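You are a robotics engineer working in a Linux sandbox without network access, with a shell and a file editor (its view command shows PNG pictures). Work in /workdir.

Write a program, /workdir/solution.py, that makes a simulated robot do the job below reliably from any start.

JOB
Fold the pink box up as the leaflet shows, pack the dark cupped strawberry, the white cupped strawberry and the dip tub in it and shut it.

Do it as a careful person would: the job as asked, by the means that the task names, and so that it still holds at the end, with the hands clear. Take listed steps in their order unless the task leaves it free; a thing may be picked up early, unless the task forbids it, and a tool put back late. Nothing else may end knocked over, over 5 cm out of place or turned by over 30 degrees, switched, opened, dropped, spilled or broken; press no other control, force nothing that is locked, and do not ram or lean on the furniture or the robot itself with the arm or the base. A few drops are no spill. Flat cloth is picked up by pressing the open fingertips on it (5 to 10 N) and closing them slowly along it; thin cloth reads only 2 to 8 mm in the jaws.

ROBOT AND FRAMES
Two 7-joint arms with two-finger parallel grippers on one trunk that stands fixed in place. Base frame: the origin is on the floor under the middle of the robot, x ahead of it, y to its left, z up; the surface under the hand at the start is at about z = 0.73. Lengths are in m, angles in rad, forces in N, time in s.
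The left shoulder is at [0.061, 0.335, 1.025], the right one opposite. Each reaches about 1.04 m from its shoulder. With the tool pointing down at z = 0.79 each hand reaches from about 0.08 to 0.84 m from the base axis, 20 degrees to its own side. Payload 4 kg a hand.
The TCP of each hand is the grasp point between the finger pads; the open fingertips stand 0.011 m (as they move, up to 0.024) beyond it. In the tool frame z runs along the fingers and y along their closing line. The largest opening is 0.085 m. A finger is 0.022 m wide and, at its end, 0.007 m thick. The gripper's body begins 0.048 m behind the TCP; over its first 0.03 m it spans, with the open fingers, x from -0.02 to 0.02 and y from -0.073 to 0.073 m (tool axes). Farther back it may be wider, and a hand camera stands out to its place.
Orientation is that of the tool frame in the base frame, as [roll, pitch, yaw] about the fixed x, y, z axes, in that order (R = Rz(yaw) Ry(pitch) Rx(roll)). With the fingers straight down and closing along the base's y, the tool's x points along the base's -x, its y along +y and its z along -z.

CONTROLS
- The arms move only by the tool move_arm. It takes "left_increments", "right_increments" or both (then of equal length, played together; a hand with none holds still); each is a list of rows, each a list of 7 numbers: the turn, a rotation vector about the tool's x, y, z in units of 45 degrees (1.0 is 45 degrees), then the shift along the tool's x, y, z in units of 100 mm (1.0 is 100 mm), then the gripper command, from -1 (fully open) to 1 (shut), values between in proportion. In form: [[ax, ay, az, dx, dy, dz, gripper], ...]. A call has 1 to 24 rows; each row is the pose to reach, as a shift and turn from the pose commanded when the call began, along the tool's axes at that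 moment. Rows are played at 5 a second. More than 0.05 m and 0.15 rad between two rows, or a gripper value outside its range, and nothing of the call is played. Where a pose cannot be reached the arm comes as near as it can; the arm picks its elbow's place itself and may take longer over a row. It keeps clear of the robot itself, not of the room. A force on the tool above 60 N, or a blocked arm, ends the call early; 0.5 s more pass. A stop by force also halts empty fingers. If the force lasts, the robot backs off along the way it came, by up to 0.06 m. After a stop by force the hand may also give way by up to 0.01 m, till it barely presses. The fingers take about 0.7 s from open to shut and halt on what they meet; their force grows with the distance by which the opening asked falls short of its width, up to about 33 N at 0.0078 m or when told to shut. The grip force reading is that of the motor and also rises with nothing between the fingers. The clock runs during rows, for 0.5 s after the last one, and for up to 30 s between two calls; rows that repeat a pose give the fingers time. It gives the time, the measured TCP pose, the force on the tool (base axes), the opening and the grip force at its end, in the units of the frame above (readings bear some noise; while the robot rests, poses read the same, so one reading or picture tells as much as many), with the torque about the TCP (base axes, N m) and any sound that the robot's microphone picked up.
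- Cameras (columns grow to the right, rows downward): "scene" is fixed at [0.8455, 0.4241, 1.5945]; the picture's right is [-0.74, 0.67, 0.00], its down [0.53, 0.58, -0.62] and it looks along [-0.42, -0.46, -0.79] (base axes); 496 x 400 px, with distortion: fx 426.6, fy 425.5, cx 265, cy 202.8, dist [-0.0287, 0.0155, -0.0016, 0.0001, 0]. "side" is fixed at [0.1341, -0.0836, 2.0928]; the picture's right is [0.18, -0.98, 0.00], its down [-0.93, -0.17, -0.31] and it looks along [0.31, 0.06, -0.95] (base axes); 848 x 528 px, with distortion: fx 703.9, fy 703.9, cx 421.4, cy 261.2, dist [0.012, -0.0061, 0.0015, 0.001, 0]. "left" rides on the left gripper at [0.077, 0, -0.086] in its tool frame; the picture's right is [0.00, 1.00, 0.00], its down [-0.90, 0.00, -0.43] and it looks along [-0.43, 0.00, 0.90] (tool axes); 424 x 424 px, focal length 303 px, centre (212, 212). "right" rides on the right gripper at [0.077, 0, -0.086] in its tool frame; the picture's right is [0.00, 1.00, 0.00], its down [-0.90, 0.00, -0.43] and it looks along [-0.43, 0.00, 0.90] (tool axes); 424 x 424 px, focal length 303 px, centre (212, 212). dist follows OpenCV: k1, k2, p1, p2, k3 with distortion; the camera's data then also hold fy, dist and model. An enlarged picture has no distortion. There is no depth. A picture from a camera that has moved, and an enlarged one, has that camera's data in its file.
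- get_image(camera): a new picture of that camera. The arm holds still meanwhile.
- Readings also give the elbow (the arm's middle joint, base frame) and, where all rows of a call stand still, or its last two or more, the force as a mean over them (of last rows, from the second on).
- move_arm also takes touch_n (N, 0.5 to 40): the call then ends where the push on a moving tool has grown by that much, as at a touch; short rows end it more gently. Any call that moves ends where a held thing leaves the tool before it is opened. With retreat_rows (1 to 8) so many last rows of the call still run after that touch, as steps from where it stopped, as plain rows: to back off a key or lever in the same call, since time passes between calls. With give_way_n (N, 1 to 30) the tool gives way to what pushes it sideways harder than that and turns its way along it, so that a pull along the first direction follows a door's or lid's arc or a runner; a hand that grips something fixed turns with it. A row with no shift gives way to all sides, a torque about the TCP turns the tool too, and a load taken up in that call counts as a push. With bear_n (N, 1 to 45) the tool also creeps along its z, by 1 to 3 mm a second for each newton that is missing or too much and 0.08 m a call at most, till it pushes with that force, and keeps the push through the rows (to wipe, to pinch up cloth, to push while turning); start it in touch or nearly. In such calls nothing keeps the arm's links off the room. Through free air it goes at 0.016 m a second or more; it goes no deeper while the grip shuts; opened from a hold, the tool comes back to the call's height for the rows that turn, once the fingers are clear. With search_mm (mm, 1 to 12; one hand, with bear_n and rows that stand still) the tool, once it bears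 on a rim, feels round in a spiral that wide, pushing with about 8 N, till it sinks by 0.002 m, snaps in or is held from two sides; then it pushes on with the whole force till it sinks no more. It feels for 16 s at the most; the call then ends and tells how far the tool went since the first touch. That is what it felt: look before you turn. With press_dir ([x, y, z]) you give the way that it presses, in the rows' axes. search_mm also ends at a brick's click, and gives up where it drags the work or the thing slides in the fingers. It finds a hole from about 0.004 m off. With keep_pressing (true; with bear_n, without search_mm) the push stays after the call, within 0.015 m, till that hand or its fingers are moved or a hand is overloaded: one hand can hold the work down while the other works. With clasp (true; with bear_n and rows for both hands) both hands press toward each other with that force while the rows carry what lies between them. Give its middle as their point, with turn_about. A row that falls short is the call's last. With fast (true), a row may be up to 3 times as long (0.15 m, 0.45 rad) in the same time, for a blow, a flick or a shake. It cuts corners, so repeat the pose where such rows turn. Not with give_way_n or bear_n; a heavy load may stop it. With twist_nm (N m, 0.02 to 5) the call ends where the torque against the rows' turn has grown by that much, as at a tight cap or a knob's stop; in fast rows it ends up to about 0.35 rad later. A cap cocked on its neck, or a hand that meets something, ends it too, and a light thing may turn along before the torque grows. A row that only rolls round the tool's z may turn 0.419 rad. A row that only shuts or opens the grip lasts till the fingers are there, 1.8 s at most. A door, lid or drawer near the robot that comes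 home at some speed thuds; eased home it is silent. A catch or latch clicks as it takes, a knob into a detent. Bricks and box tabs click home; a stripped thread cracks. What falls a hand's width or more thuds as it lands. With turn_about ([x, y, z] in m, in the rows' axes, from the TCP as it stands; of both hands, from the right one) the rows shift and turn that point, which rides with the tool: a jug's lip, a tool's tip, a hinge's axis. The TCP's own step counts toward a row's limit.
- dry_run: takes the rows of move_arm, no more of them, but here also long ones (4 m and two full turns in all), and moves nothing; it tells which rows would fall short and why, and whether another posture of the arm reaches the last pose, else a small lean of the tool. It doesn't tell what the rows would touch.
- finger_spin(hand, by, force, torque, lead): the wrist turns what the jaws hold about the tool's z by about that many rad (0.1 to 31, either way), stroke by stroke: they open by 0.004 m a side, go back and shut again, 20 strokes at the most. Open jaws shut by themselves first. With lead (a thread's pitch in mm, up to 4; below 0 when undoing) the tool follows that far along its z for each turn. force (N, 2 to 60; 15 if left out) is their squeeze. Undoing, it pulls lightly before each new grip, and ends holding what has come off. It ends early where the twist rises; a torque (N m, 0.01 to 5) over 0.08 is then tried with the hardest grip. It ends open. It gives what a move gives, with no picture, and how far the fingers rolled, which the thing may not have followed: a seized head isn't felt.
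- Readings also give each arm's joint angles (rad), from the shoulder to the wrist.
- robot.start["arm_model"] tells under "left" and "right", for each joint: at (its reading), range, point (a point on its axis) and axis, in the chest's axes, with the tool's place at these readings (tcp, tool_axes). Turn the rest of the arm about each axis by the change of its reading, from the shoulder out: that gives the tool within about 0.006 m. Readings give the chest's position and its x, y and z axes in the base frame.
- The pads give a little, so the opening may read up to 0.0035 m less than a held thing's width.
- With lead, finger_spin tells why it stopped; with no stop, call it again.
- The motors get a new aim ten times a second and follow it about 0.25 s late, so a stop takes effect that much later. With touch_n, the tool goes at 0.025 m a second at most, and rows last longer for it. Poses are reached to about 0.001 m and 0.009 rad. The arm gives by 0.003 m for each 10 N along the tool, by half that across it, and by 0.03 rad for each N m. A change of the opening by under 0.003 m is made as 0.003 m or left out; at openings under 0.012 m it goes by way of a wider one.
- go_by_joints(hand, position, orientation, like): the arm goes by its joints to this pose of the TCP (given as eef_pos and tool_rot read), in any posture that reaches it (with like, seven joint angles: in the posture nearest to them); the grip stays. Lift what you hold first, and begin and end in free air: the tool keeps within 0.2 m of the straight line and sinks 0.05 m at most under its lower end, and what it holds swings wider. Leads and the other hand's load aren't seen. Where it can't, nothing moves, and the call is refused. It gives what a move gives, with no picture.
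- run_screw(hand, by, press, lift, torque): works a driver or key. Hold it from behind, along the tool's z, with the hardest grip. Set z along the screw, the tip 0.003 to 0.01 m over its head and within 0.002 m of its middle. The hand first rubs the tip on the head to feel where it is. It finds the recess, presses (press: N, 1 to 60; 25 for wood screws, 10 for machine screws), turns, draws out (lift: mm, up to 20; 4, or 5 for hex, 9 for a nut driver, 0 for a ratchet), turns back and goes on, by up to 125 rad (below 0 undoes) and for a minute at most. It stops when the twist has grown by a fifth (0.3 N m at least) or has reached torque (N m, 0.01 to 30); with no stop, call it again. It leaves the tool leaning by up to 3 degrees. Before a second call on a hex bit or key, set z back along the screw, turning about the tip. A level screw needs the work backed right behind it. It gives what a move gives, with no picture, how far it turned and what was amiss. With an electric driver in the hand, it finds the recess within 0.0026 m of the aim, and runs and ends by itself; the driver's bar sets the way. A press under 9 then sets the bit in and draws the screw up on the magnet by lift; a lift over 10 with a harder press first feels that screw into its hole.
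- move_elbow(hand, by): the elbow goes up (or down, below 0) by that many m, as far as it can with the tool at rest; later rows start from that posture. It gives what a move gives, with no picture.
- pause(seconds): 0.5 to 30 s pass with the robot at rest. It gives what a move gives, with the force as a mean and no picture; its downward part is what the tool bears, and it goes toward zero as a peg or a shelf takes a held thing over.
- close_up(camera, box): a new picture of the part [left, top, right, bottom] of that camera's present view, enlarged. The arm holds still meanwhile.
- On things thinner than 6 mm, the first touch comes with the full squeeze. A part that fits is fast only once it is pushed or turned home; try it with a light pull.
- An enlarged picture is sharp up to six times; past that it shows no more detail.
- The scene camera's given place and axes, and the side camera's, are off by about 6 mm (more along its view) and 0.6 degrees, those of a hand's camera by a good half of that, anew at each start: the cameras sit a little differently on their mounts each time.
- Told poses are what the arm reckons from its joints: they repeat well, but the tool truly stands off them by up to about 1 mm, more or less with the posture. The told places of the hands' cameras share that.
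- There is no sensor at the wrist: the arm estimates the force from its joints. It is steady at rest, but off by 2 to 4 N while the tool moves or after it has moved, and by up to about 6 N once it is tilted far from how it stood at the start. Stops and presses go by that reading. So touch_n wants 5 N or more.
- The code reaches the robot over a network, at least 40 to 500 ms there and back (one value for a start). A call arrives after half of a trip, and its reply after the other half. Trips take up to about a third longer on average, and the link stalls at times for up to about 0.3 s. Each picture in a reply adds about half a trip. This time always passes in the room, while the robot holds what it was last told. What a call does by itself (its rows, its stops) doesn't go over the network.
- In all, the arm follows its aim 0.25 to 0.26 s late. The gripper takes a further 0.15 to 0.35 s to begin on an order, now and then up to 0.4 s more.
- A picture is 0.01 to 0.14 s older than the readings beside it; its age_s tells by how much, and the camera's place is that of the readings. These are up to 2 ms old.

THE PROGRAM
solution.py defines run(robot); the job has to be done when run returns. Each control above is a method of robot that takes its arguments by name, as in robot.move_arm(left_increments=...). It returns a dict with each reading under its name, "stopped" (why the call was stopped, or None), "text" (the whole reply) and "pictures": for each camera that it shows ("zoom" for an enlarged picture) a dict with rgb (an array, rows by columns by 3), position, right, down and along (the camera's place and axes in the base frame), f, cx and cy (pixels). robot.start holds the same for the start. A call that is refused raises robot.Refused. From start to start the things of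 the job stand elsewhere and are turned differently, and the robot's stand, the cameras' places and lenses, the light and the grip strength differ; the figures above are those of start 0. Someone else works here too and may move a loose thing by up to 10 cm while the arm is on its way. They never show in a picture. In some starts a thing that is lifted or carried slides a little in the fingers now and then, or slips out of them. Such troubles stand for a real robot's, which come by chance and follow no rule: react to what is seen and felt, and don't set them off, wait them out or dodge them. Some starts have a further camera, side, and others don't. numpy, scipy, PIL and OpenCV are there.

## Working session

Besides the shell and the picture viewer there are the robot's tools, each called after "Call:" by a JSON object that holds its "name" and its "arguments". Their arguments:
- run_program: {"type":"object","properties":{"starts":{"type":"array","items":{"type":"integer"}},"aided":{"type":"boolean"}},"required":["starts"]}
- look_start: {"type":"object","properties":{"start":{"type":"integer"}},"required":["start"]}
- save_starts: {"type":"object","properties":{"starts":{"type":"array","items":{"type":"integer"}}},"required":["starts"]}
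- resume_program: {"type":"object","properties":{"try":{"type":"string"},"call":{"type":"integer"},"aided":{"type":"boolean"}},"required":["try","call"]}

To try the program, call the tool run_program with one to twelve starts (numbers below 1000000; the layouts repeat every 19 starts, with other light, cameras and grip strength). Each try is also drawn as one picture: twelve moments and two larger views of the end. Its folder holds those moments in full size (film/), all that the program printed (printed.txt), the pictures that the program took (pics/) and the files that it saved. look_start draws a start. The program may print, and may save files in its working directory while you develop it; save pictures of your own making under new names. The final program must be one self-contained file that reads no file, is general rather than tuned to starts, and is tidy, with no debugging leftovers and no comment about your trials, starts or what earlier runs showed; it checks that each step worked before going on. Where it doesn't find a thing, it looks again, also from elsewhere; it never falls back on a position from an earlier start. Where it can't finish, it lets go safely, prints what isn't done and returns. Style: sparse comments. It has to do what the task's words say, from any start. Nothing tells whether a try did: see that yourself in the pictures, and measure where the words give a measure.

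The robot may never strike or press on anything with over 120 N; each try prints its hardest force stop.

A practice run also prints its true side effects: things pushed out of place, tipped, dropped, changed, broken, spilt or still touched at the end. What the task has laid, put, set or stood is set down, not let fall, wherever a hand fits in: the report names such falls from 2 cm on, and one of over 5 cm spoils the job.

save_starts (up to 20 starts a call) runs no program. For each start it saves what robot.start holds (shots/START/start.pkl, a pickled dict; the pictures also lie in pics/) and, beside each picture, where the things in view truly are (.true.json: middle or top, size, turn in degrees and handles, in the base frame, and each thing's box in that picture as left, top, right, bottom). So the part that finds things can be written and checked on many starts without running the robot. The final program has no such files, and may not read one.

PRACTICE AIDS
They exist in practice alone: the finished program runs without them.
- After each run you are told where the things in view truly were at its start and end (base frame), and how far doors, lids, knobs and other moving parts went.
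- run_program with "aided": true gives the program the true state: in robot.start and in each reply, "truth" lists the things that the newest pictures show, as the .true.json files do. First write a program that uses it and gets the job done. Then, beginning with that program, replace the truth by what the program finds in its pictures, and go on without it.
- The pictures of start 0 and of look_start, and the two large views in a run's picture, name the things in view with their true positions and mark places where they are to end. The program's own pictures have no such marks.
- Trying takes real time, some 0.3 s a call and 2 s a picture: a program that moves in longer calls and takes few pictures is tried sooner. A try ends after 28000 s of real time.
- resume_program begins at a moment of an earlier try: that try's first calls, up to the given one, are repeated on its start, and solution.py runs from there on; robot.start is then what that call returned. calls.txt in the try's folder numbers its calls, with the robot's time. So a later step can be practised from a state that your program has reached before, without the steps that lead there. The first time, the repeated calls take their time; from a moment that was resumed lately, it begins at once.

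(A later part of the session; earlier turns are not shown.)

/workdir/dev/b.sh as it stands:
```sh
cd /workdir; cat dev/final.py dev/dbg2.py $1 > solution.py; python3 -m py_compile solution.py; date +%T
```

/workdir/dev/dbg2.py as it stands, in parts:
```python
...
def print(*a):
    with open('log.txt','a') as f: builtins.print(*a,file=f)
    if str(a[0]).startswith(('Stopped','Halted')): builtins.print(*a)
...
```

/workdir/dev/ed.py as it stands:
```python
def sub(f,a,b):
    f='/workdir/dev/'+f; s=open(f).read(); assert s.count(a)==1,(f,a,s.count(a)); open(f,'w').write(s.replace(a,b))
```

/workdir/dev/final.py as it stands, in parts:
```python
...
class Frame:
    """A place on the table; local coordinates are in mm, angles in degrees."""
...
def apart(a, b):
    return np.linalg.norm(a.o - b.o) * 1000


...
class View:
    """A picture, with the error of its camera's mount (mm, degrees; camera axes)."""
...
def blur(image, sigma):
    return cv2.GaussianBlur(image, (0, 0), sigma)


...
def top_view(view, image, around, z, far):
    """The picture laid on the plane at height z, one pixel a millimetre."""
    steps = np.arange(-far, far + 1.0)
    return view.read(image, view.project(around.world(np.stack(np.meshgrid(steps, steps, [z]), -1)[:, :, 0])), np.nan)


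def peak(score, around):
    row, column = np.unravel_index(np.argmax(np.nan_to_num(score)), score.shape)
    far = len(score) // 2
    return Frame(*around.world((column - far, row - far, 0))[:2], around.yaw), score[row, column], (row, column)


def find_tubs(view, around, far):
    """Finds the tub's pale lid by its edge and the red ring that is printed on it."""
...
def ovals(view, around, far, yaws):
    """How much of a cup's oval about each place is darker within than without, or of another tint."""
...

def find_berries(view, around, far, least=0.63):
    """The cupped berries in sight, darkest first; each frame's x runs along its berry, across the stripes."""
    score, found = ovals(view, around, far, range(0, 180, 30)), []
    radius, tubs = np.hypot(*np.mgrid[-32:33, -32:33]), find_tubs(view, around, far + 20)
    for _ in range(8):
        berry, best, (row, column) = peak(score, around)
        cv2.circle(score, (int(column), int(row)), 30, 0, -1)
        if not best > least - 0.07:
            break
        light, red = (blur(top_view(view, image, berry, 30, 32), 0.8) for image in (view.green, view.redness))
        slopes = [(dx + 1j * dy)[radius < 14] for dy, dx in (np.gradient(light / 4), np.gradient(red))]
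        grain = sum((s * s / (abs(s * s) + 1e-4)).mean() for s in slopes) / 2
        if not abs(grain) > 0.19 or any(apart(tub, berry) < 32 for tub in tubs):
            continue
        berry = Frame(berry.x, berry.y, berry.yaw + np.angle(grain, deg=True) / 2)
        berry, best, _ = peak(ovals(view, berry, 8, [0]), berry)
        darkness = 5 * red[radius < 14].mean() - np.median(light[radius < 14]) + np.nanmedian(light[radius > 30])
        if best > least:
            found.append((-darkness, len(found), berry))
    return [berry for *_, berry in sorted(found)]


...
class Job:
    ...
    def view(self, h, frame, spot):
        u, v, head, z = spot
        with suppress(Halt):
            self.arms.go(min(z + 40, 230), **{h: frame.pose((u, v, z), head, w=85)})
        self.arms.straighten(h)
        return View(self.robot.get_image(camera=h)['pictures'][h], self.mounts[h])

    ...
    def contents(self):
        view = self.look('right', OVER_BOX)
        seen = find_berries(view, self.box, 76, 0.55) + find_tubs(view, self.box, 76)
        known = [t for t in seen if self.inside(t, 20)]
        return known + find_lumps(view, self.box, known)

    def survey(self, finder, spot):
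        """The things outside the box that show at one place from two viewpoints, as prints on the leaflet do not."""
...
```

```bash
cd /workdir && cat > /tmp/chk.py <<'E'
import sys,json,numpy as np,cv2
sys.path.insert(0,'/workdir/dev')
import final as F
from PIL import Image
d='/workdir/runs/103_start173588/pics/'
def load(n):
    j=json.load(open(d+n+'.json')); j['rgb']=np.array(Image.open(d+n+'.png').convert('RGB')); return j
print({k:v for k,v in load('256_right').items() if k!='rgb'})
ims=[]
T={'dark':(0.505,-0.277),'white':(0.438,-0.295)}
for n in (256,258,260,262,264,266,268,271,289,291,293,295,297,299,301,303,308,310):
    p=load(f'{n}_right'); v=F.View(p); s=f'{n} '
    for k,c in T.items():
        if k=='dark' and n>280: continue
        a=F.Frame(*c,15)
        b,best,_=F.peak(F.ovals(v,a,10,[0]),a)
        radius=np.hypot(*np.mgrid[-32:33,-32:33])
        light, red = (F.blur(F.top_view(v, image, b, 30, 32), 0.8) for image in (v.green, v.redness))
        slopes = [(dx + 1j * dy)[radius < 14] for dy, dx in (np.gradient(light / 4), np.gradient(red))]
        grain = sum((s * s / (abs(s * s) + 1e-4)).mean() for s in slopes) / 2
        s+=f'{k} {best:.2f} g{abs(grain):.2f} off{F.apart(a,b):.0f}  '
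    print(s,[ (round(t.x,3),round(t.y,3)) for t in F.find_berries(v,F.Frame(0.5,-0.27,0),200)])
    ims.append(p['rgb'])
Image.fromarray(np.vstack([np.hstack(ims[:4]),np.hstack(ims[8:12])])).save('/tmp/a.png')
E
python3 /tmp/chk.py
```

```text
{'position': [0.5, -0.4065, 1.1371], 'right': [-1.0, -0.0029, 0.0032], 'down': [-0.0013, 0.9024, 0.4309], 'along': [-0.0042, 0.4309, -0.9023], 'f': 303.2, 'cx': 212.0, 'cy': 212.0, 'age_s': 0.027}
256 dark 0.56 g0.26 off7  white 0.48 g0.05 off5   [(np.float64(0.506), np.float64(-0.273))]
258 dark 0.60 g0.22 off5  white 0.49 g0.11 off6   [(np.float64(0.506), np.float64(-0.271))]
260 dark 0.70 g0.40 off4  white 0.57 g0.13 off4   [(np.float64(0.501), np.float64(-0.275)), (np.float64(0.434), np.float64(-0.294))]
262 dark 0.63 g0.45 off2  white 0.56 g0.21 off4   [(np.float64(0.503), np.float64(-0.276)), (np.float64(0.434), np.float64(-0.294))]
264 dark 0.65 g0.36 off7  white 0.51 g0.16 off3   [(np.float64(0.509), np.float64(-0.273)), (np.float64(0.441), np.float64(-0.291))]
266 dark 0.57 g0.33 off1  white 0.50 g0.15 off2   [(np.float64(0.508), np.float64(-0.273))]
268 dark 0.62 g0.36 off0  white 0.58 g0.18 off1   [(np.float64(0.502), np.float64(-0.273)), (np.float64(0.435), np.float64(-0.292))]
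271 dark 0.58 g0.31 off4  white 0.52 g0.11 off3   [(np.float64(0.504), np.float64(-0.272))]
289 white 0.47 g0.12 off3   []
291 white 0.57 g0.18 off4   [(np.float64(0.434), np.float64(-0.294))]
293 white 0.54 g0.24 off4   [(np.float64(0.434), np.float64(-0.294))]
295 white 0.52 g0.16 off6   [(np.float64(0.44), np.float64(-0.292))]
297 white 0.48 g0.16 off1   []
299 white 0.58 g0.21 off1   []
301 white nan gnan off14   []
303 white nan gnan off14   []
308 white 0.46 g0.20 off0   []
310 white 0.49 g0.10 off2   [(np.float64(0.439), np.float64(-0.292))]/tmp/chk.py:20: RuntimeWarning: invalid value encountered in divide
  grain = sum((s * s / (abs(s * s) + 1e-4)).mean() for s in slopes) / 2
```

View /tmp/a.png

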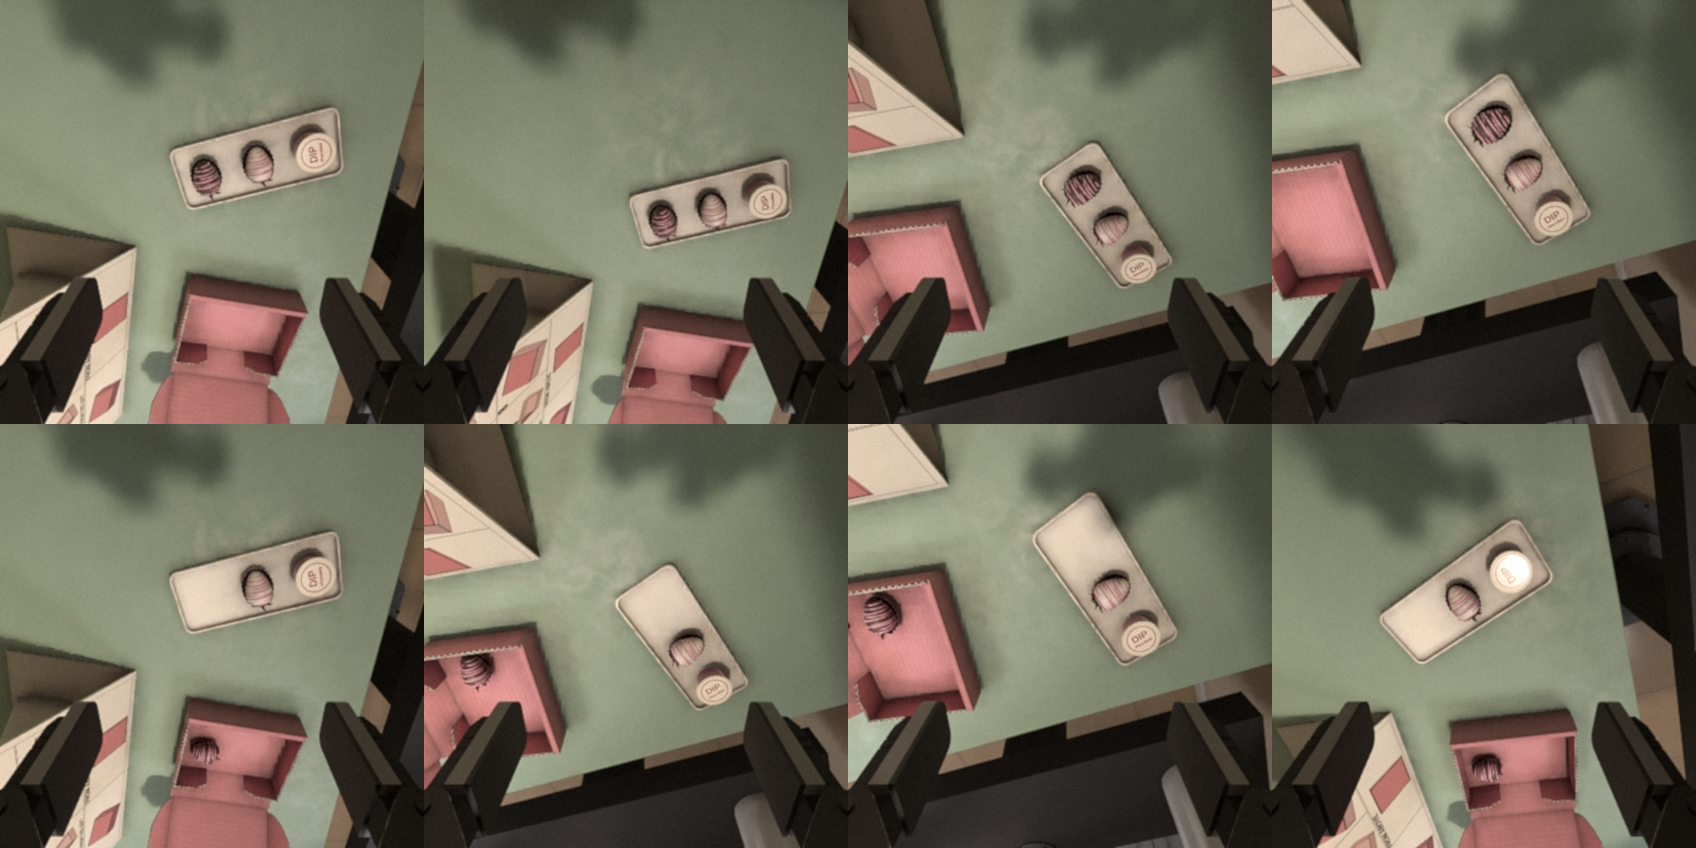

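```bash
cd /workdir && cat > dev/survey_data.py <<'E'
import sys,json,glob,os,pickle,numpy as np,cv2
sys.path.insert(0,'/workdir/dev')
import final as F
from PIL import Image
from multiprocessing import Pool
cv2.setNumThreads(1)
def truth(l):
    T={}
    for f in glob.glob(f'/workdir/shots/{l}/pics/*.true.json'):
        for t in json.load(open(f))['things']: T[t['name']]=t
    return T
def cands(view,around,far,least=0.5):
    score=F.ovals(view,around,far,range(0,180,30)); out=[]
    radius,tubs=np.hypot(*np.mgrid[-32:33,-32:33]),F.find_tubs(view,around,far+20)
    for _ in range(8):
        berry,best0,(row,column)=F.peak(score,around)
        cv2.circle(score,(int(column),int(row)),30,0,-1)
        if not best0>least: break
        light,red=(F.blur(F.top_view(view,image,berry,30,32),0.8) for image in (view.green,view.redness))
        slopes=[(dx+1j*dy)[radius<14] for dy,dx in (np.gradient(light/4),np.gradient(red))]
        grain=sum((s*s/(abs(s*s)+1e-4)).mean() for s in slopes)/2
        tub=any(F.apart(t,berry)<32 for t in tubs)
        b=F.Frame(berry.x,berry.y,berry.yaw+np.angle(grain,deg=True)/2) if np.isfinite(grain) else berry
        b,best,_=F.peak(F.ovals(view,b,8,[0]),b)
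        out.append(dict(x=b.x,y=b.y,yaw=b.yaw,best0=float(best0),best=float(best),grain=float(abs(grain)),tub=tub,red=float(red[radius<14].mean()-np.nanmedian(red[radius>30]))))
    return out
def do(d):
    s=int(d.split('start')[-1]); T=truth(s%19); out=[]; carried=0; began=False
    for f in sorted(glob.glob(d+'/pics/*.json')):
        j=json.load(open(f)); n=os.path.basename(f)[:-5]; p=j['position']
        if int(n[:3])<150: continue
        if 'left' in n and began: carried+=1
        if 'right' in n and p[2]>1.085:
            began=True
            if carried>=2: break
            j['rgb']=np.array(Image.open(f[:-4]+'png').convert('RGB')); v=F.View(j)
            c=cands(v,F.Frame(0.5,-0.27,0),230)
            B={k:T[k+' cupped strawberry']['centre'] for k in (['dark','white'][carried:]) if k+' cupped strawberry' in T}
            for x in c:
                x['is']=next((k for k,b in B.items() if np.hypot(x['x']-b[0],x['y']-b[1])<0.014),None)
            out.append(dict(start=s,n=n,c=c,B=B))
    return out
if __name__=='__main__':
    ds=[d for r in ('074','075','088','093','102','103') for d in sorted(glob.glob(f'/workdir/runs/{r}_*'))]
    with Pool(2) as p: R=sum(p.map(do,ds),[])
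    pickle.dump(R,open('/tmp/survey.pkl','wb')); print(len(R))
E
time python3 dev/survey_data.py 2>&1 | grep -v Warn | tail -3
python3 - <<'E'
import pickle,numpy as np,cv2
R=pickle.load(open('/tmp/survey.pkl','rb'))
im=np.full((700,900,3),255,np.uint8)
for r in R:
    for c in r['c']:
        if c['tub'] or not np.isfinite(c['grain']): continue
        inbox=c['y']>-0.14
        col={'dark':(0,0,0),'white':(0,160,0),None:(200,200,0) if inbox else (0,0,255)}[c['is']]
        cv2.circle(im,(int(c['grain']*1200)+30,int(700-(c['best']-0.3)*1000)),3,col,-1)
cv2.line(im,(int(.19*1200)+30,0),(int(.19*1200)+30,700),(128,128,128)); cv2.line(im,(0,370),(900,370),(128,128,128))
for g in np.arange(0,0.7,0.1): cv2.putText(im,f'{g:.1f}',(int(g*1200)+20,690),0,0.5,(0,0,0))
for b in np.arange(0.4,1,0.1): cv2.putText(im,f'{b:.1f}',(0,int(700-(b-0.3)*1000)),0,0.5,(0,0,0))
cv2.imwrite('/tmp/a.png',im)
E
```

```text
338
real	5m4.085s
user	7m56.225s
sys	1m5.893s
```

View /tmp/a.png

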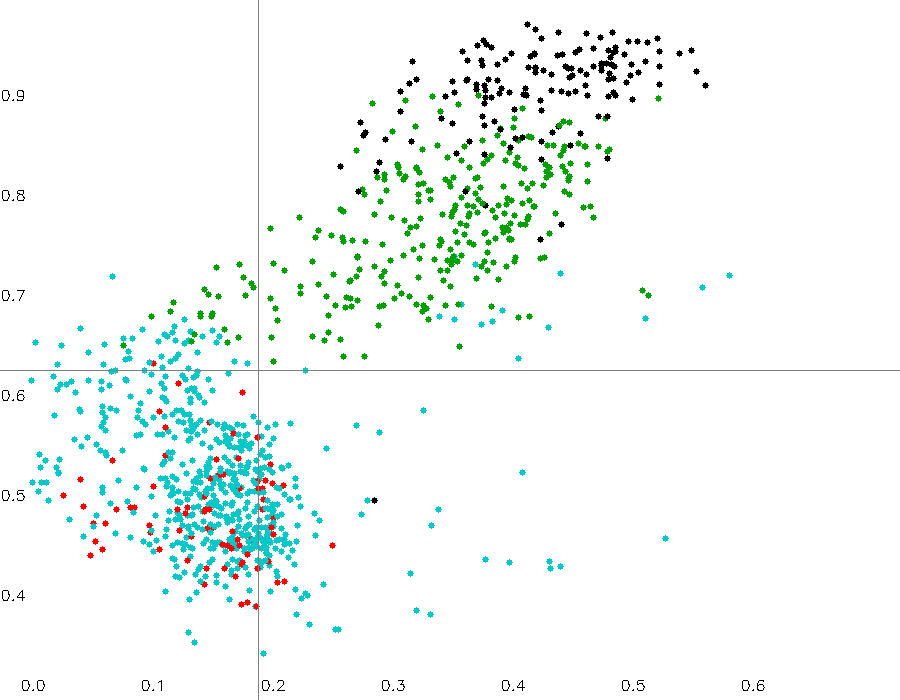

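```bash
cd /workdir && python3 - <<'E'
import pickle,numpy as np,collections,json,glob
R=pickle.load(open('/tmp/survey.pkl','rb'))
low=collections.defaultdict(list); miss=collections.Counter(); tot=collections.Counter()
for r in R:
    w=[c for c in r['c'] if c['is']=='white']
    tot[r['start']]+=1
    if not w: miss[r['start']]+=1
    for c in w:
        if c['grain']<0.21 or c['best']<0.66 or c['best0']<0.58: low[r['start']].append((round(c['grain'],2),round(c['best'],2),round(c['best0'],2)))
for s,v in low.items(): print(s,s%19,tot[s],v)
print('absent',miss)
def truth(l):
    T={}
    for f in glob.glob(f'/workdir/shots/{l}/pics/*.true.json'):
        for t in json.load(open(f))['things']: T[t['name']]=t
    return T
print('false')
rows=[]
for r in R:
    for c in r['c']:
        if c['is'] is None and not c['tub'] and c['best']>0.62 and 0.07<c['grain']<0.25:
            b=truth(r['start']%19)['pink box']['centre']
            rows.append((r['start'],r['n'][:3],int(c['x']*1000),int(c['y']*1000),int((c['x']-b[0])*1000),int((c['y']-b[1])*1000),round(c['best'],2),round(c['grain'],2)))
print(len(rows)); print([x for x in rows if abs(x[4])>110 or x[5]<-110][:50])
E
```

```text
8557 7 8 [(0.2, 0.64, 0.66)]
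9510 10 9 [(0.1, 0.68, 0.73), (0.14, 0.68, 0.71)]
168176 7 6 [(0.25, 0.66, 0.67)]
100122 11 5 [(0.16, 0.73, 0.74), (0.17, 0.74, 0.73)]
448485 9 18 [(0.18, 0.72, 0.72), (0.12, 0.69, 0.71), (0.19, 0.71, 0.71), (0.14, 0.69, 0.74), (0.16, 0.67, 0.73), (0.16, 0.7, 0.7), (0.12, 0.7, 0.71), (0.15, 0.69, 0.74), (0.2, 0.69, 0.7)]
75839 10 6 [(0.2, 0.74, 0.76)]
794858 12 13 [(0.18, 0.7, 0.73), (0.2, 0.66, 0.71)]
808202 18 6 [(0.36, 0.65, 0.64)]
905545 5 4 [(0.18, 0.72, 0.74), (0.2, 0.77, 0.76), (0.21, 0.68, 0.7)]
173588 4 18 [(0.15, 0.68, 0.69), (0.08, 0.65, 0.69), (0.26, 0.64, 0.67), (0.15, 0.71, 0.71), (0.14, 0.67, 0.72), (0.13, 0.66, 0.68), (0.28, 0.64, 0.65), (0.15, 0.71, 0.72), (0.16, 0.66, 0.67), (0.17, 0.66, 0.68), (0.2, 0.7, 0.69)]
absent Counter({9515: 4, 3802: 3, 9508: 3, 9521: 3, 448485: 3, 1900: 2, 2851: 2, 4753: 2, 5704: 2, 6655: 2, 7606: 2, 8557: 2, 9509: 2, 9510: 2, 9511: 2, 9512: 2, 9513: 2, 9514: 2, 9516: 2, 9517: 2, 9518: 2, 794858: 2, 173588: 2})
false
44
[(3802, '272', 436, -93, 85, -173, 0.62, 0.13), (9521, '264', 462, -44, 111, -124, 0.65, 0.08), (9521, '281', 463, -44, 112, -124, 0.64, 0.08), (60631, '264', 461, -51, 110, -131, 0.66, 0.14)]
```

```bash
cd /workdir && python3 - <<'E'
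import glob,json,os
for r in ('088','093','102','103'):
    o=[]
    for d in sorted(glob.glob(f'runs/{r}_*')):
        seq='';began=False
        for f in sorted(glob.glob(d+'/pics/*.json')):
            n=os.path.basename(f)
            if int(n[:3])<150: continue
            p=json.load(open(f))['position']
            if 'right' in n and p[2]>1.085: began=True; seq+='s'
            elif began and 'right' in n and p[2]<0.95: seq+='h'
            elif began and 'left' in n: seq+='|'
        o.append(d.split('start')[-1]+':'+seq)
    print(' '.join(o))
E
```

```text
108702:ssh|ssh|ssh|| 168176:ssssh|ssh|ssh|| 349563:ssh|ssh|ssh|| 393452:ssh|ssh|ssh|| 424002:ssh|ssh|ssh|| 571913: 60631:ssh|ssh|sssh|| 621097:ssh|ssh|ssh|| 692554:ssh|ssh|ssh|| 871168:ssssh|ssssh|ssh||
100122:ssh|sssh|ssh|| 285013:ssh|ssh|ssh|| 448485:ssssh|ssssssssssssssh|ssh|| 464710:ssh|ssh|sssh||| 49317:ssh|ssh|ssh|| 542084:ssh|ssh|ssh|| 621316:ssh|ssh|ssh|| 623984:ssh|ssh|ssh|| 75839:ssssh|ssh|ssh|| 877017:ssh|ssh|ssssh|||||||||||
25348:ssh|ssh|sssh||| 335977:ssh|ssh|ssh|| 416386:ssh|ssh|ssh|| 540715:ssh|ssh|ssh|| 653458:ssssh|ssh|ssh|| 726423:ssh|ssh|ssssh|| 794858:sssssssh|ssssssh|ssh|| 808202:ssssh|ssh|ssh|| 872662:ssh|ssh|ssh|| 905545:ssh|ssh|ssh||
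173588:ssssssssh|ssssssssssh|ssh|| 330684:ssh|ssssh|sssh|| 389763:ssh|ssh|ssh|| 437782:ssh|ssh|ssh|| 596264:ssh|ssh|ssh|| 719575:ssh|ssh|ssh|| 72749:ssh|ssh|ssh|| 86901:ssh|ssh|ssh|| 958331:ssh|ssh|ssh||
```

```bash
cd /workdir && python3 - <<'E'
import sys; sys.path.insert(0,'dev')
from ed import sub
sub('final.py','def find_berries(view, around, far, least=0.63):','def find_berries(view, around, far, least=0.63, stripes=0.1):')
sub('final.py','if not abs(grain) > 0.19 or','if not abs(grain) > stripes or')
sub('final.py','find_berries(view, self.box, 76, 0.55) +','find_berries(view, self.box, 76, 0.55, 0.19) +')
import random
random.seed(1240)
L=list(range(19)); random.shuffle(L)
print([random.randrange(1000,52000)*19+l for l in L], L)
E
cp dev/final.py solution.py; python3 -m py_compile solution.py; awk 'length>120' solution.py; diff dev/final_102.py solution.py
```

```text
[393270, 699414, 209887, 446690, 274838, 401605, 782315, 743860, 314714, 95278, 112856, 145604, 784305, 407511, 66411, 297883, 674782, 125240, 865958] [8, 5, 13, 0, 3, 2, 9, 10, 17, 12, 15, 7, 4, 18, 6, 1, 16, 11, 14]
457c457
< def find_berries(view, around, far, least=0.63):
---
> def find_berries(view, around, far, least=0.63, stripes=0.1):
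469c469
<         if not abs(grain) > 0.19 or any(apart(tub, berry) < 32 for tub in tubs):
---
>         if not abs(grain) > stripes or any(apart(tub, berry) < 32 for tub in tubs):
1099c1099
<         seen = find_berries(view, self.box, 76, 0.55) + find_tubs(view, self.box, 76)
---
>         seen = find_berries(view, self.box, 76, 0.55, 0.19) + find_tubs(view, self.box, 76)
```

Call:
{"name": "run_program", "arguments": {"starts": [173588,448485,393270,699414,209887,446690,274838,401605,782315,743860,314714,95278]}}

```text
start 173588: the program ran to its end; ended at 656 s after 294 calls; force stops 0; side effects: none; picture: runs/104_start173588/film.png
truly, at the start (base frame, m): pink box middle [0.474, -0.022, 0.731], turned -13.0 degrees; dark cupped strawberry middle [0.505, -0.277, 0.752], turned 15.0 degrees; pink box inside top [0.474, -0.02, 0.733], turned -13.0 degrees; white cupped strawberry middle [0.438, -0.295, 0.752], turned 15.0 degrees; dip tub middle [0.37, -0.314, 0.749], turned -75.0 degrees; pink box left side middle [0.361, 0.004, 0.731], turned to 0.0 degrees (shut 90.0, open 0.0); pink box left front ear middle [0.338, -0.096, 0.731], turned to -0.0 degrees (shut 90.0, open 0.0); pink box front wall middle [0.452, -0.121, 0.731], turned to -0.0 degrees (shut 90.0, open 0.0); order tray middle [0.438, -0.295, 0.735], turned -75.0 degrees; pink box left back ear middle [0.383, 0.102, 0.731], turned to 0.0 degrees (shut 90.0, open 0.0); pink box wall top middle [0.445, -0.148, 0.731], turned to -0.0 degrees (shut 90.0, open 0.0); pink box back wall middle [0.496, 0.077, 0.731], turned to -0.0 degrees (shut 90.0, open 0.0); pink box inner wall middle [0.439, -0.175, 0.731], turned to 0.0 degrees (shut 90.0, open 0.0); pink box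 right side middle [0.587, -0.048, 0.731], turned to 0.0 degrees (shut 90.0, open 0.0); pink box left lid wing middle [0.415, 0.197, 0.731], turned to 0.0 degrees (shut 90.0, open 0.0); pink box right front ear middle [0.564, -0.148, 0.731], turned to -0.0 degrees (shut 90.0, open 0.0)
truly, at the end (base frame, m): pink box middle [0.454, -0.019, 0.731], turned -11.0 degrees; dark cupped strawberry middle [0.505, -0.013, 0.751], turned 79.0 degrees; pink box inside top [0.454, -0.017, 0.733], turned -11.0 degrees; white cupped strawberry middle [0.406, 0.007, 0.751], turned 73.0 degrees; dip tub middle [0.452, -0.029, 0.748], turned -35.0 degrees; order tray middle [0.438, -0.295, 0.735], turned -75.0 degrees; pink box wall top middle [0.44, -0.091, 0.78], turned to 93.7 degrees (shut 90.0, open 0.0); pink box right front ear middle [0.501, -0.103, 0.756], turned to 89.6 degrees (shut 90.0, open 0.0); pink box front wall middle [0.439, -0.094, 0.756], turned to 89.4 degrees (shut 90.0, open 0.0); pink box inner wall middle [0.44, -0.087, 0.756], turned to 85.4 degrees (shut 90.0, open 0.0); pink box lid flap middle [0.441, -0.084, 0.758], turned to 89.8 degrees (shut 90.0, open 0.0); pink box left front ear middle [0.379, -0.078, 0.755], turned to 89.6 degrees (shut 90.0, open 0.0); pink box right lid wing middle [0.54, -0.034, 0.761], turned to 87.9 degrees (shut 90.0, open 0.0); pink box lid middle [0.455, -0.014, 0.779], turned to 90.5 degrees (shut 90.0, open 0.0); pink box right side middle [0.544, -0.037, 0.756], turned to 90.1 degrees (shut 90.0, open 0.0); pink box left back ear middle [0.406, 0.066, 0.755], turned to 90.0 degrees (shut 90.0, open 0.0)
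truly, parts that move: pink box left side turns from 90 (shut) to 0 (open) degrees: 0 at the start, 0 to 160.8 on the way, 91.2 at the end; pink box left front ear turns from 90 (shut) to 0 (open) degrees: -0 at the start, -78.1 to 161.7 on the way, 89.6 at the end; pink box front wall turns from 90 (shut) to 0 (open) degrees: -0 at the start, -0 to 90.5 on the way, 89.4 at the end; pink box left back ear turns from 90 (shut) to 0 (open) degrees: 0 at the start, -78 to 157.3 on the way, 90 at the end; pink box wall top turns from 90 (shut) to 0 (open) degrees: -0 at the start, -0 to 94 on the way, 93.7 at the end; pink box back wall turns from 90 (shut) to 0 (open) degrees: -0 at the start, -0 to 90.5 on the way, 90.5 at the end; pink box inner wall turns from 90 (shut) to 0 (open) degrees: 0 at the start, -1.6 to 108.8 on the way, 85.4 at the end; pink box right side turns from 90 (shut) to 0 (open) degrees: 0 at the start, 0 to 160.4 on the way, 90.1 at the end

start 448485: the program ran to its end; ended at 682 s after 308 calls; force stops 0; side effects: none; picture: runs/104_start448485/film.png
truly, at the start (base frame, m): pink box middle [0.466, 0.034, 0.731], turned 22.0 degrees; dark cupped strawberry middle [0.637, -0.237, 0.752], turned 1.0 degrees; pink box inside top [0.465, 0.036, 0.733], turned 22.0 degrees; white cupped strawberry middle [0.567, -0.238, 0.752], turned 1.0 degrees; dip tub middle [0.497, -0.24, 0.749], turned -89.0 degrees; order tray middle [0.567, -0.239, 0.735], turned -89.0 degrees; pink box back wall middle [0.429, 0.128, 0.731], turned to -0.0 degrees (shut 90.0, open 0.0); pink box inner wall middle [0.524, -0.112, 0.731], turned to -0.0 degrees (shut 90.0, open 0.0); pink box left front ear middle [0.396, -0.104,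 0.731], turned to -0.0 degrees (shut 90.0, open 0.0); pink box right back ear middle [0.537, 0.17, 0.731], turned to 0.0 degrees (shut 90.0, open 0.0); pink box wall top middle [0.514, -0.086, 0.731], turned to -0.0 degrees (shut 90.0, open 0.0); pink box right side middle [0.574, 0.077, 0.731], turned to 0.0 degrees (shut 90.0, open 0.0); pink box left back ear middle [0.321, 0.085, 0.731], turned to 0.0 degrees (shut 90.0, open 0.0); pink box left side middle [0.358, -0.009, 0.731], turned to 0.0 degrees (shut 90.0, open 0.0); pink box lid middle [0.394, 0.217, 0.731], turned to -0.0 degrees (shut 90.0, open 0.0); pink box front wall middle [0.503, -0.06, 0.731], turned to -0.0 degrees (shut 90.0, open 0.0)
truly, at the end (base frame, m): pink box middle [0.49, 0.017, 0.731], turned 7.0 degrees; dark cupped strawberry middle [0.538, 0.037, 0.751], turned 95.0 degrees; pink box inside top [0.49, 0.018, 0.733], turned 7.0 degrees; white cupped strawberry middle [0.438, 0.025, 0.751], turned 93.0 degrees; dip tub middle [0.492, 0.006, 0.748], turned -40.0 degrees; order tray middle [0.567, -0.239, 0.735], turned -89.0 degrees; pink box wall top middle [0.498, -0.056, 0.78], turned to 92.1 degrees (shut 90.0, open 0.0); pink box left front ear middle [0.437, -0.063, 0.755], turned to 89.6 degrees (shut 90.0, open 0.0); pink box front wall middle [0.499, -0.06, 0.756], turned to 89.4 degrees (shut 90.0, open 0.0); pink box inner wall middle [0.498, -0.053, 0.756], turned to 87.0 degrees (shut 90.0, open 0.0); pink box lid flap middle [0.498, -0.049, 0.757], turned to 89.5 degrees (shut 90.0, open 0.0); pink box back wall middle [0.481, 0.093, 0.756], turned to 90.5 degrees (shut 90.0, open 0.0); pink box right front ear middle [0.56, -0.049, 0.756], turned to 89.6 degrees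 (shut 90.0, open 0.0); pink box left back ear middle [0.418, 0.082, 0.755], turned to 90.9 degrees (shut 90.0, open 0.0); pink box right back ear middle [0.544, 0.097, 0.756], turned to 90.6 degrees (shut 90.0, open 0.0)
truly, parts that move: pink box back wall turns from 90 (shut) to 0 (open) degrees: -0 at the start, -0 to 90.5 on the way, 90.5 at the end; pink box inner wall turns from 90 (shut) to 0 (open) degrees: -0 at the start, -1.2 to 107.7 on the way, 87 at the end; pink box left front ear turns from 90 (shut) to 0 (open) degrees: -0 at the start, -76.1 to 159.4 on the way, 89.6 at the end; pink box right back ear turns from 90 (shut) to 0 (open) degrees: 0 at the start, -76.6 to 159.5 on the way, 90.6 at the end; pink box wall top turns from 90 (shut) to 0 (open) degrees: -0 at the start, -1.2 to 98.2 on the way, 92.1 at the end; pink box right side turns from 90 (shut) to 0 (open) degrees: 0 at the start, 0 to 160.3 on the way, 90.9 at the end; pink box left back ear turns from 90 (shut) to 0 (open) degrees: 0 at the start, -76 to 159.3 on the way, 90.9 at the end; pink box left side turns from 90 (shut) to 0 (open) degrees: 0 at the start, 0 to 160.1 on the way, 91.2 at the end

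start 393270: the program ran to its end; ended at 719 s after 292 calls; force stops 0; side effects: none; picture: runs/104_start393270/film.png
truly, at the start (base frame, m): pink box middle [0.468, 0.02, 0.731], turned -1.0 degrees; dark cupped strawberry middle [0.559, -0.219, 0.752], turned 45.0 degrees; pink box inside top [0.468, 0.022, 0.733], turned -1.0 degrees; white cupped strawberry middle [0.51, -0.269, 0.752], turned 45.0 degrees; dip tub middle [0.461, -0.319, 0.749], turned -45.0 degrees; pink box back wall middle [0.469, 0.122, 0.731], turned to -0.0 degrees (shut 90.0, open 0.0); order tray middle [0.51, -0.269, 0.735], turned -45.0 degrees; pink box left back ear middle [0.353, 0.122, 0.731], turned to 0.0 degrees (shut 90.0, open 0.0); pink box left side middle [0.352, 0.021, 0.731], turned to -0.0 degrees (shut 90.0, open 0.0); pink box right back ear middle [0.585, 0.12, 0.731], turned to 0.0 degrees (shut 90.0, open 0.0); pink box right side middle [0.584, 0.019, 0.731], turned to 0.0 degrees (shut 90.0, open 0.0); pink box lid middle [0.47, 0.218, 0.731], turned to 0.0 degrees (shut 90.0, open 0.0); pink box front wall middle [0.467, -0.081, 0.731], turned to -0.0 degrees (shut 90.0, open 0.0); pink box left lid wing middle [0.364, 0.222, 0.731], turned to 0.0 degrees (shut 90.0, open 0.0); pink box wall top middle [0.467, -0.109, 0.731], turned to -0.0 degrees (shut 90.0, open 0.0); pink box left front ear middle [0.351, -0.081, 0.731], turned to -0.0 degrees (shut 90.0, open 0.0)
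truly, at the end (base frame, m): pink box middle [0.468, 0.01, 0.731], turned 0.0 degrees; dark cupped strawberry middle [0.517, 0.024, 0.751], turned 89.0 degrees; pink box inside top [0.468, 0.012, 0.733], turned 0.0 degrees; order tray middle [0.51, -0.269, 0.735], turned -45.0 degrees; pink box wall top middle [0.468, -0.063, 0.781], turned to 90.2 degrees (shut 90.0, open 0.0); pink box front wall middle [0.468, -0.067, 0.756], turned to 89.4 degrees (shut 90.0, open 0.0); pink box inner wall middle [0.468, -0.06, 0.756], turned to 88.9 degrees (shut 90.0, open 0.0); pink box lid flap middle [0.468, -0.056, 0.758], turned to 90.1 degrees (shut 90.0, open 0.0); pink box right front ear middle [0.53, -0.063, 0.756], turned to 89.6 degrees (shut 90.0, open 0.0); pink box left front ear middle [0.406, -0.063, 0.755], turned to 89.6 degrees (shut 90.0, open 0.0); pink box back wall middle [0.468, 0.086, 0.756], turned to 90.5 degrees (shut 90.0, open 0.0); pink box left back ear middle [0.405, 0.082, 0.755], turned to 92.3 degrees (shut 90.0, open 0.0); pink box right back ear middle [0.532, 0.083, 0.756], turned to 90.4 degrees (shut 90.0, open 0.0)
truly, parts that move: pink box back wall turns from 90 (shut) to 0 (open) degrees: -0 at the start, -0 to 90.5 on the way, 90.5 at the end; pink box left back ear turns from 90 (shut) to 0 (open) degrees: 0 at the start, -77.1 to 161 on the way, 92.3 at the end; pink box left side turns from 90 (shut) to 0 (open) degrees: -0 at the start, -0 to 160.6 on the way, 91.1 at the end; pink box right back ear turns from 90 (shut) to 0 (open) degrees: 0 at the start, -75.6 to 157.4 on the way, 90.4 at the end; pink box right side turns from 90 (shut) to 0 (open) degrees: 0 at the start, 0 to 160 on the way, 90.2 at the end; pink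 box lid turns from 90 (shut) to 0 (open) degrees: 0 at the start, -0.3 to 90.2 on the way, 90.2 at the end; pink box front wall turns from 90 (shut) to 0 (open) degrees: -0 at the start, -0 to 90.5 on the way, 89.4 at the end; pink box left lid wing turns from 90 (shut) to 0 (open) degrees: 0 at the start, 0 to 112.2 on the way, 88.1 at the end

start 699414: the program ran to its end; ended at 635 s after 294 calls; force stops 0; side effects: none; picture: runs/104_start699414/film.png
truly, at the start (base frame, m): pink box middle [0.458, 0.055, 0.731], turned -12.0 degrees; dark cupped strawberry middle [0.362, -0.172, 0.752], turned 173.0 degrees; pink box inside top [0.458, 0.057, 0.733], turned -12.0 degrees; white cupped strawberry middle [0.431, -0.18, 0.752], turned 173.0 degrees; dip tub middle [0.501, -0.189, 0.749], turned 83.0 degrees; pink box back wall middle [0.48, 0.154, 0.731], turned to -0.0 degrees (shut 90.0, open 0.0); pink box right back ear middle [0.593, 0.129, 0.731], turned to 0.0 degrees (shut 90.0, open 0.0); pink box lid middle [0.5, 0.248, 0.731], turned to 0.0 degrees (shut 90.0, open 0.0); pink box right lid wing middle [0.604, 0.228, 0.731], turned to 0.0 degrees (shut 90.0, open 0.0); pink box right side middle [0.571, 0.03, 0.731], turned to 0.0 degrees (shut 90.0, open 0.0); pink box left back ear middle [0.366, 0.178, 0.731], turned to 0.0 degrees (shut 90.0, open 0.0); box leaflet middle [0.779, 0.095, 0.863], turned -96.0 degrees; pink box left lid wing middle [0.397, 0.273, 0.731], turned to 0.0 degrees (shut 90.0, open 0.0); pink box lid flap middle [0.519, 0.337, 0.731], turned to 0.0 degrees (shut 90.0, open 0.0); pink box left side middle [0.344, 0.08, 0.731], turned to 0.0 degrees (shut 90.0, open 0.0); pink box front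 wall middle [0.436, -0.044, 0.731], turned to -0.0 degrees (shut 90.0, open 0.0)
truly, at the end (base frame, m): pink box middle [0.469, 0.064, 0.731], turned -12.0 degrees; dark cupped strawberry middle [0.521, 0.067, 0.751], turned -105.0 degrees; pink box inside top [0.47, 0.065, 0.733], turned -12.0 degrees; white cupped strawberry middle [0.423, 0.091, 0.751], turned -106.0 degrees; dip tub middle [0.467, 0.053, 0.748], turned 107.0 degrees; order tray middle [0.431, -0.18, 0.735], turned 83.0 degrees; pink box left back ear middle [0.423, 0.148, 0.755], turned to 90.5 degrees (shut 90.0, open 0.0); pink box back wall middle [0.485, 0.138, 0.756], turned to 90.5 degrees (shut 90.0, open 0.0); pink box right back ear middle [0.547, 0.122, 0.756], turned to 90.0 degrees (shut 90.0, open 0.0); pink box left lid wing middle [0.384, 0.084, 0.76], turned to 88.1 degrees (shut 90.0, open 0.0); pink box lid middle [0.47, 0.068, 0.779], turned to 90.7 degrees (shut 90.0, open 0.0); pink box left side middle [0.38, 0.083, 0.756], turned to 91.2 degrees (shut 90.0, open 0.0); pink box wall top middle [0.454, -0.008, 0.781], turned to 90.5 degrees (shut 90.0, open 0.0); pink box right front ear middle [0.514, -0.021, 0.756], turned to 89.6 degrees (shut 90.0, open 0.0)
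truly, parts that move: pink box back wall turns from 90 (shut) to 0 (open) degrees: -0 at the start, -0 to 90.5 on the way, 90.5 at the end; pink box right back ear turns from 90 (shut) to 0 (open) degrees: 0 at the start, -76.7 to 157.4 on the way, 90 at the end; pink box lid turns from 90 (shut) to 0 (open) degrees: 0 at the start, -0.3 to 90.7 on the way, 90.7 at the end; pink box right lid wing turns from 90 (shut) to 0 (open) degrees: 0 at the start, 0 to 99 on the way, 88 at the end; pink box right side turns from 90 (shut) to 0 (open) degrees: 0 at the start, 0 to 160.3 on the way, 90.9 at the end; pink box left back ear turns from 90 (shut) to 0 (open) degrees: 0 at the start, -76.4 to 159.2 on the way, 90.5 at the end; pink box left lid wing turns from 90 (shut) to 0 (open) degrees: 0 at the start, -0.3 to 111.2 on the way, 88.1 at the end; pink box lid flap turns from 90 (shut) to 0 (open) degrees: 0 at the start, -0.2 to 142.7 on the way, 89.6 at the end

start 209887: the program ran to its end; ended at 645 s after 295 calls; force stops 0; side effects: none; picture: runs/104_start209887/film.png
truly, at the start (base frame, m): pink box middle [0.445, -0.084, 0.731], turned -12.0 degrees; dark cupped strawberry middle [0.453, -0.358, 0.752], turned -9.0 degrees; pink box inside top [0.445, -0.082, 0.733], turned -12.0 degrees; white cupped strawberry middle [0.384, -0.347, 0.752], turned -9.0 degrees; dip tub middle [0.315, -0.336, 0.749], turned -99.0 degrees; order tray middle [0.384, -0.347, 0.735], turned -99.0 degrees; pink box left side middle [0.332, -0.059, 0.731], turned to 0.0 degrees (shut 90.0, open 0.0); pink box left back ear middle [0.353, 0.039, 0.731], turned to 0.0 degrees (shut 90.0, open 0.0); pink box back wall middle [0.467, 0.015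, 0.731], turned to -0.0 degrees (shut 90.0, open 0.0); pink box left front ear middle [0.31, -0.159, 0.731], turned to -0.0 degrees (shut 90.0, open 0.0); pink box front wall middle [0.423, -0.183, 0.731], turned to -0.0 degrees (shut 90.0, open 0.0); pink box left lid wing middle [0.385, 0.135, 0.731], turned to 0.0 degrees (shut 90.0, open 0.0); pink box lid middle [0.487, 0.109, 0.731], turned to 0.0 degrees (shut 90.0, open 0.0); pink box wall top middle [0.417, -0.21, 0.731], turned to -0.0 degrees (shut 90.0, open 0.0); pink box right side middle [0.558, -0.109, 0.731], turned to 0.0 degrees (shut 90.0, open 0.0); pink box right back ear middle [0.58, -0.01, 0.731], turned to 0.0 degrees (shut 90.0, open 0.0)
truly, at the end (base frame, m): pink box middle [0.429, -0.078, 0.731], turned -8.0 degrees; dark cupped strawberry middle [0.481, -0.071, 0.751], turned 81.0 degrees; pink box inside top [0.43, -0.076, 0.733], turned -8.0 degrees; white cupped strawberry middle [0.382, -0.056, 0.751], turned 79.0 degrees; dip tub middle [0.427, -0.089, 0.748], turned -50.0 degrees; order tray middle [0.384, -0.347, 0.735], turned -99.0 degrees; pink box wall top middle [0.419, -0.151, 0.78], turned to 93.5 degrees (shut 90.0, open 0.0); pink box right front ear middle [0.48, -0.16, 0.756], turned to 89.6 degrees (shut 90.0, open 0.0); pink box front wall middle [0.418, -0.154, 0.756], turned to 89.4 degrees (shut 90.0, open 0.0); pink box inner wall middle [0.419, -0.147, 0.756], turned to 85.7 degrees (shut 90.0, open 0.0); pink box lid flap middle [0.42, -0.144, 0.757], turned to 89.4 degrees (shut 90.0, open 0.0); pink box left front ear middle [0.358, -0.142, 0.755], turned to 89.6 degrees (shut 90.0, open 0.0); pink box lid middle [0.43, -0.074, 0.779], turned to 90.9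 degrees (shut 90.0, open 0.0); pink box right lid wing middle [0.516, -0.089, 0.76], turned to 88.0 degrees (shut 90.0, open 0.0); pink box right side middle [0.52, -0.091, 0.756], turned to 90.6 degrees (shut 90.0, open 0.0); pink box left lid wing middle [0.343, -0.064, 0.76], turned to 88.1 degrees (shut 90.0, open 0.0)
truly, parts that move: pink box left side turns from 90 (shut) to 0 (open) degrees: 0 at the start, 0 to 160.5 on the way, 91.2 at the end; pink box left back ear turns from 90 (shut) to 0 (open) degrees: 0 at the start, -77.3 to 159.1 on the way, 90.3 at the end; pink box back wall turns from 90 (shut) to 0 (open) degrees: -0 at the start, -0 to 90.5 on the way, 90.5 at the end; pink box left front ear turns from 90 (shut) to 0 (open) degrees: -0 at the start, -77.4 to 159.7 on the way, 89.6 at the end; pink box front wall turns from 90 (shut) to 0 (open) degrees: -0 at the start, -0 to 90.6 on the way, 89.4 at the end; pink box left lid wing turns from 90 (shut) to 0 (open) degrees: 0 at the start, -0.2 to 112 on the way, 88.1 at the end; pink box lid turns from 90 (shut) to 0 (open) degrees: 0 at the start, -0.4 to 90.9 on the way, 90.9 at the end; pink box wall top turns from 90 (shut) to 0 (open) degrees: -0 at the start, -0 to 98.1 on the way, 93.5 at the end

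start 446690: the program ran to its end; ended at 763 s after 336 calls; force stops 0; side effects: none; picture: runs/104_start446690/film.png
truly, at the start (base frame, m): pink box middle [0.491, 0.044, 0.731], turned 12.0 degrees; dark cupped strawberry middle [0.613, -0.218, 0.752], turned 55.0 degrees; pink box inside top [0.491, 0.045, 0.733], turned 12.0 degrees; white cupped strawberry middle [0.573, -0.275, 0.752], turned 55.0 degrees; dip tub middle [0.533, -0.333, 0.749], turned -35.0 degrees; order tray middle [0.573, -0.276, 0.735], turned -35.0 degrees; pink box back wall middle [0.47, 0.143, 0.731], turned to -0.0 degrees (shut 90.0, open 0.0); pink box left back ear middle [0.357, 0.118, 0.731], turned to 0.0 degrees (shut 90.0, open 0.0); pink box left side middle [0.377, 0.02, 0.731], turned to -0.0 degrees (shut 90.0, open 0.0); pink box lid middle [0.45, 0.237, 0.731], turned to 0.0 degrees (shut 90.0, open 0.0); pink box right back ear middle [0.584, 0.166, 0.731], turned to 0.0 degrees (shut 90.0, open 0.0); pink box left lid wing middle [0.346, 0.218, 0.731], turned to 0.0 degrees (shut 90.0, open 0.0); pink box right side middle [0.605, 0.068, 0.731], turned to 0.0 degrees (shut 90.0, open 0.0); pink box front wall middle [0.512, -0.055, 0.731], turned to -0.0 degrees (shut 90.0, open 0.0); pink box inner wall middle [0.523, -0.109, 0.731], turned to -0.0 degrees (shut 90.0, open 0.0); pink box right lid wing middle [0.553, 0.262, 0.731], turned to 0.0 degrees (shut 90.0, open 0.0)
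truly, at the end (base frame, m): pink box middle [0.534, 0.075, 0.731], turned 2.0 degrees; dark cupped strawberry middle [0.582, 0.09, 0.751], turned 92.0 degrees; pink box inside top [0.534, 0.076, 0.733], turned 2.0 degrees; white cupped strawberry middle [0.481, 0.086, 0.751], turned 90.0 degrees; dip tub middle [0.532, 0.062, 0.748], turned 22.0 degrees; order tray middle [0.573, -0.276, 0.735], turned -35.0 degrees; pink box left back ear middle [0.467, 0.145, 0.755], turned to 90.0 degrees (shut 90.0, open 0.0); pink box back wall middle [0.53, 0.151, 0.756], turned to 90.5 degrees (shut 90.0, open 0.0); pink box right back ear middle [0.594, 0.15, 0.755], turned to 90.0 degrees (shut 90.0, open 0.0); pink box lid middle [0.534, 0.079, 0.78], turned to 90.2 degrees (shut 90.0, open 0.0); pink box left lid wing middle [0.446, 0.072, 0.761], turned to 88.1 degrees (shut 90.0, open 0.0); pink box left side middle [0.443, 0.071, 0.756], turned to 91.1 degrees (shut 90.0, open 0.0)
truly, parts that move: pink box back wall turns from 90 (shut) to 0 (open) degrees: -0 at the start, -0 to 90.5 on the way, 90.5 at the end; pink box left back ear turns from 90 (shut) to 0 (open) degrees: 0 at the start, -77.1 to 158.8 on the way, 90 at the end; pink box left side turns from 90 (shut) to 0 (open) degrees: -0 at the start, -0 to 160.5 on the way, 91.1 at the end; pink box lid turns from 90 (shut) to 0 (open) degrees: 0 at the start, -0.5 to 90.2 on the way, 90.2 at the end; pink box right back ear turns from 90 (shut) to 0 (open) degrees: 0 at the start, -77.5 to 158.4 on the way, 90 at the end; pink box left lid wing turns from 90 (shut) to 0 (open) degrees: 0 at the start, 0 to 109.5 on the way, 88.1 at the end; pink box right side turns from 90 (shut) to 0 (open) degrees: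 0 at the start, 0 to 160.6 on the way, 91.1 at the end; pink box front wall turns from 90 (shut) to 0 (open) degrees: -0 at the start, -0 to 90.5 on the way, 89.4 at the end

start 274838: the program ran to its end; ended at 723 s after 320 calls; force stops 0; side effects: none; picture: runs/104_start274838/film.png
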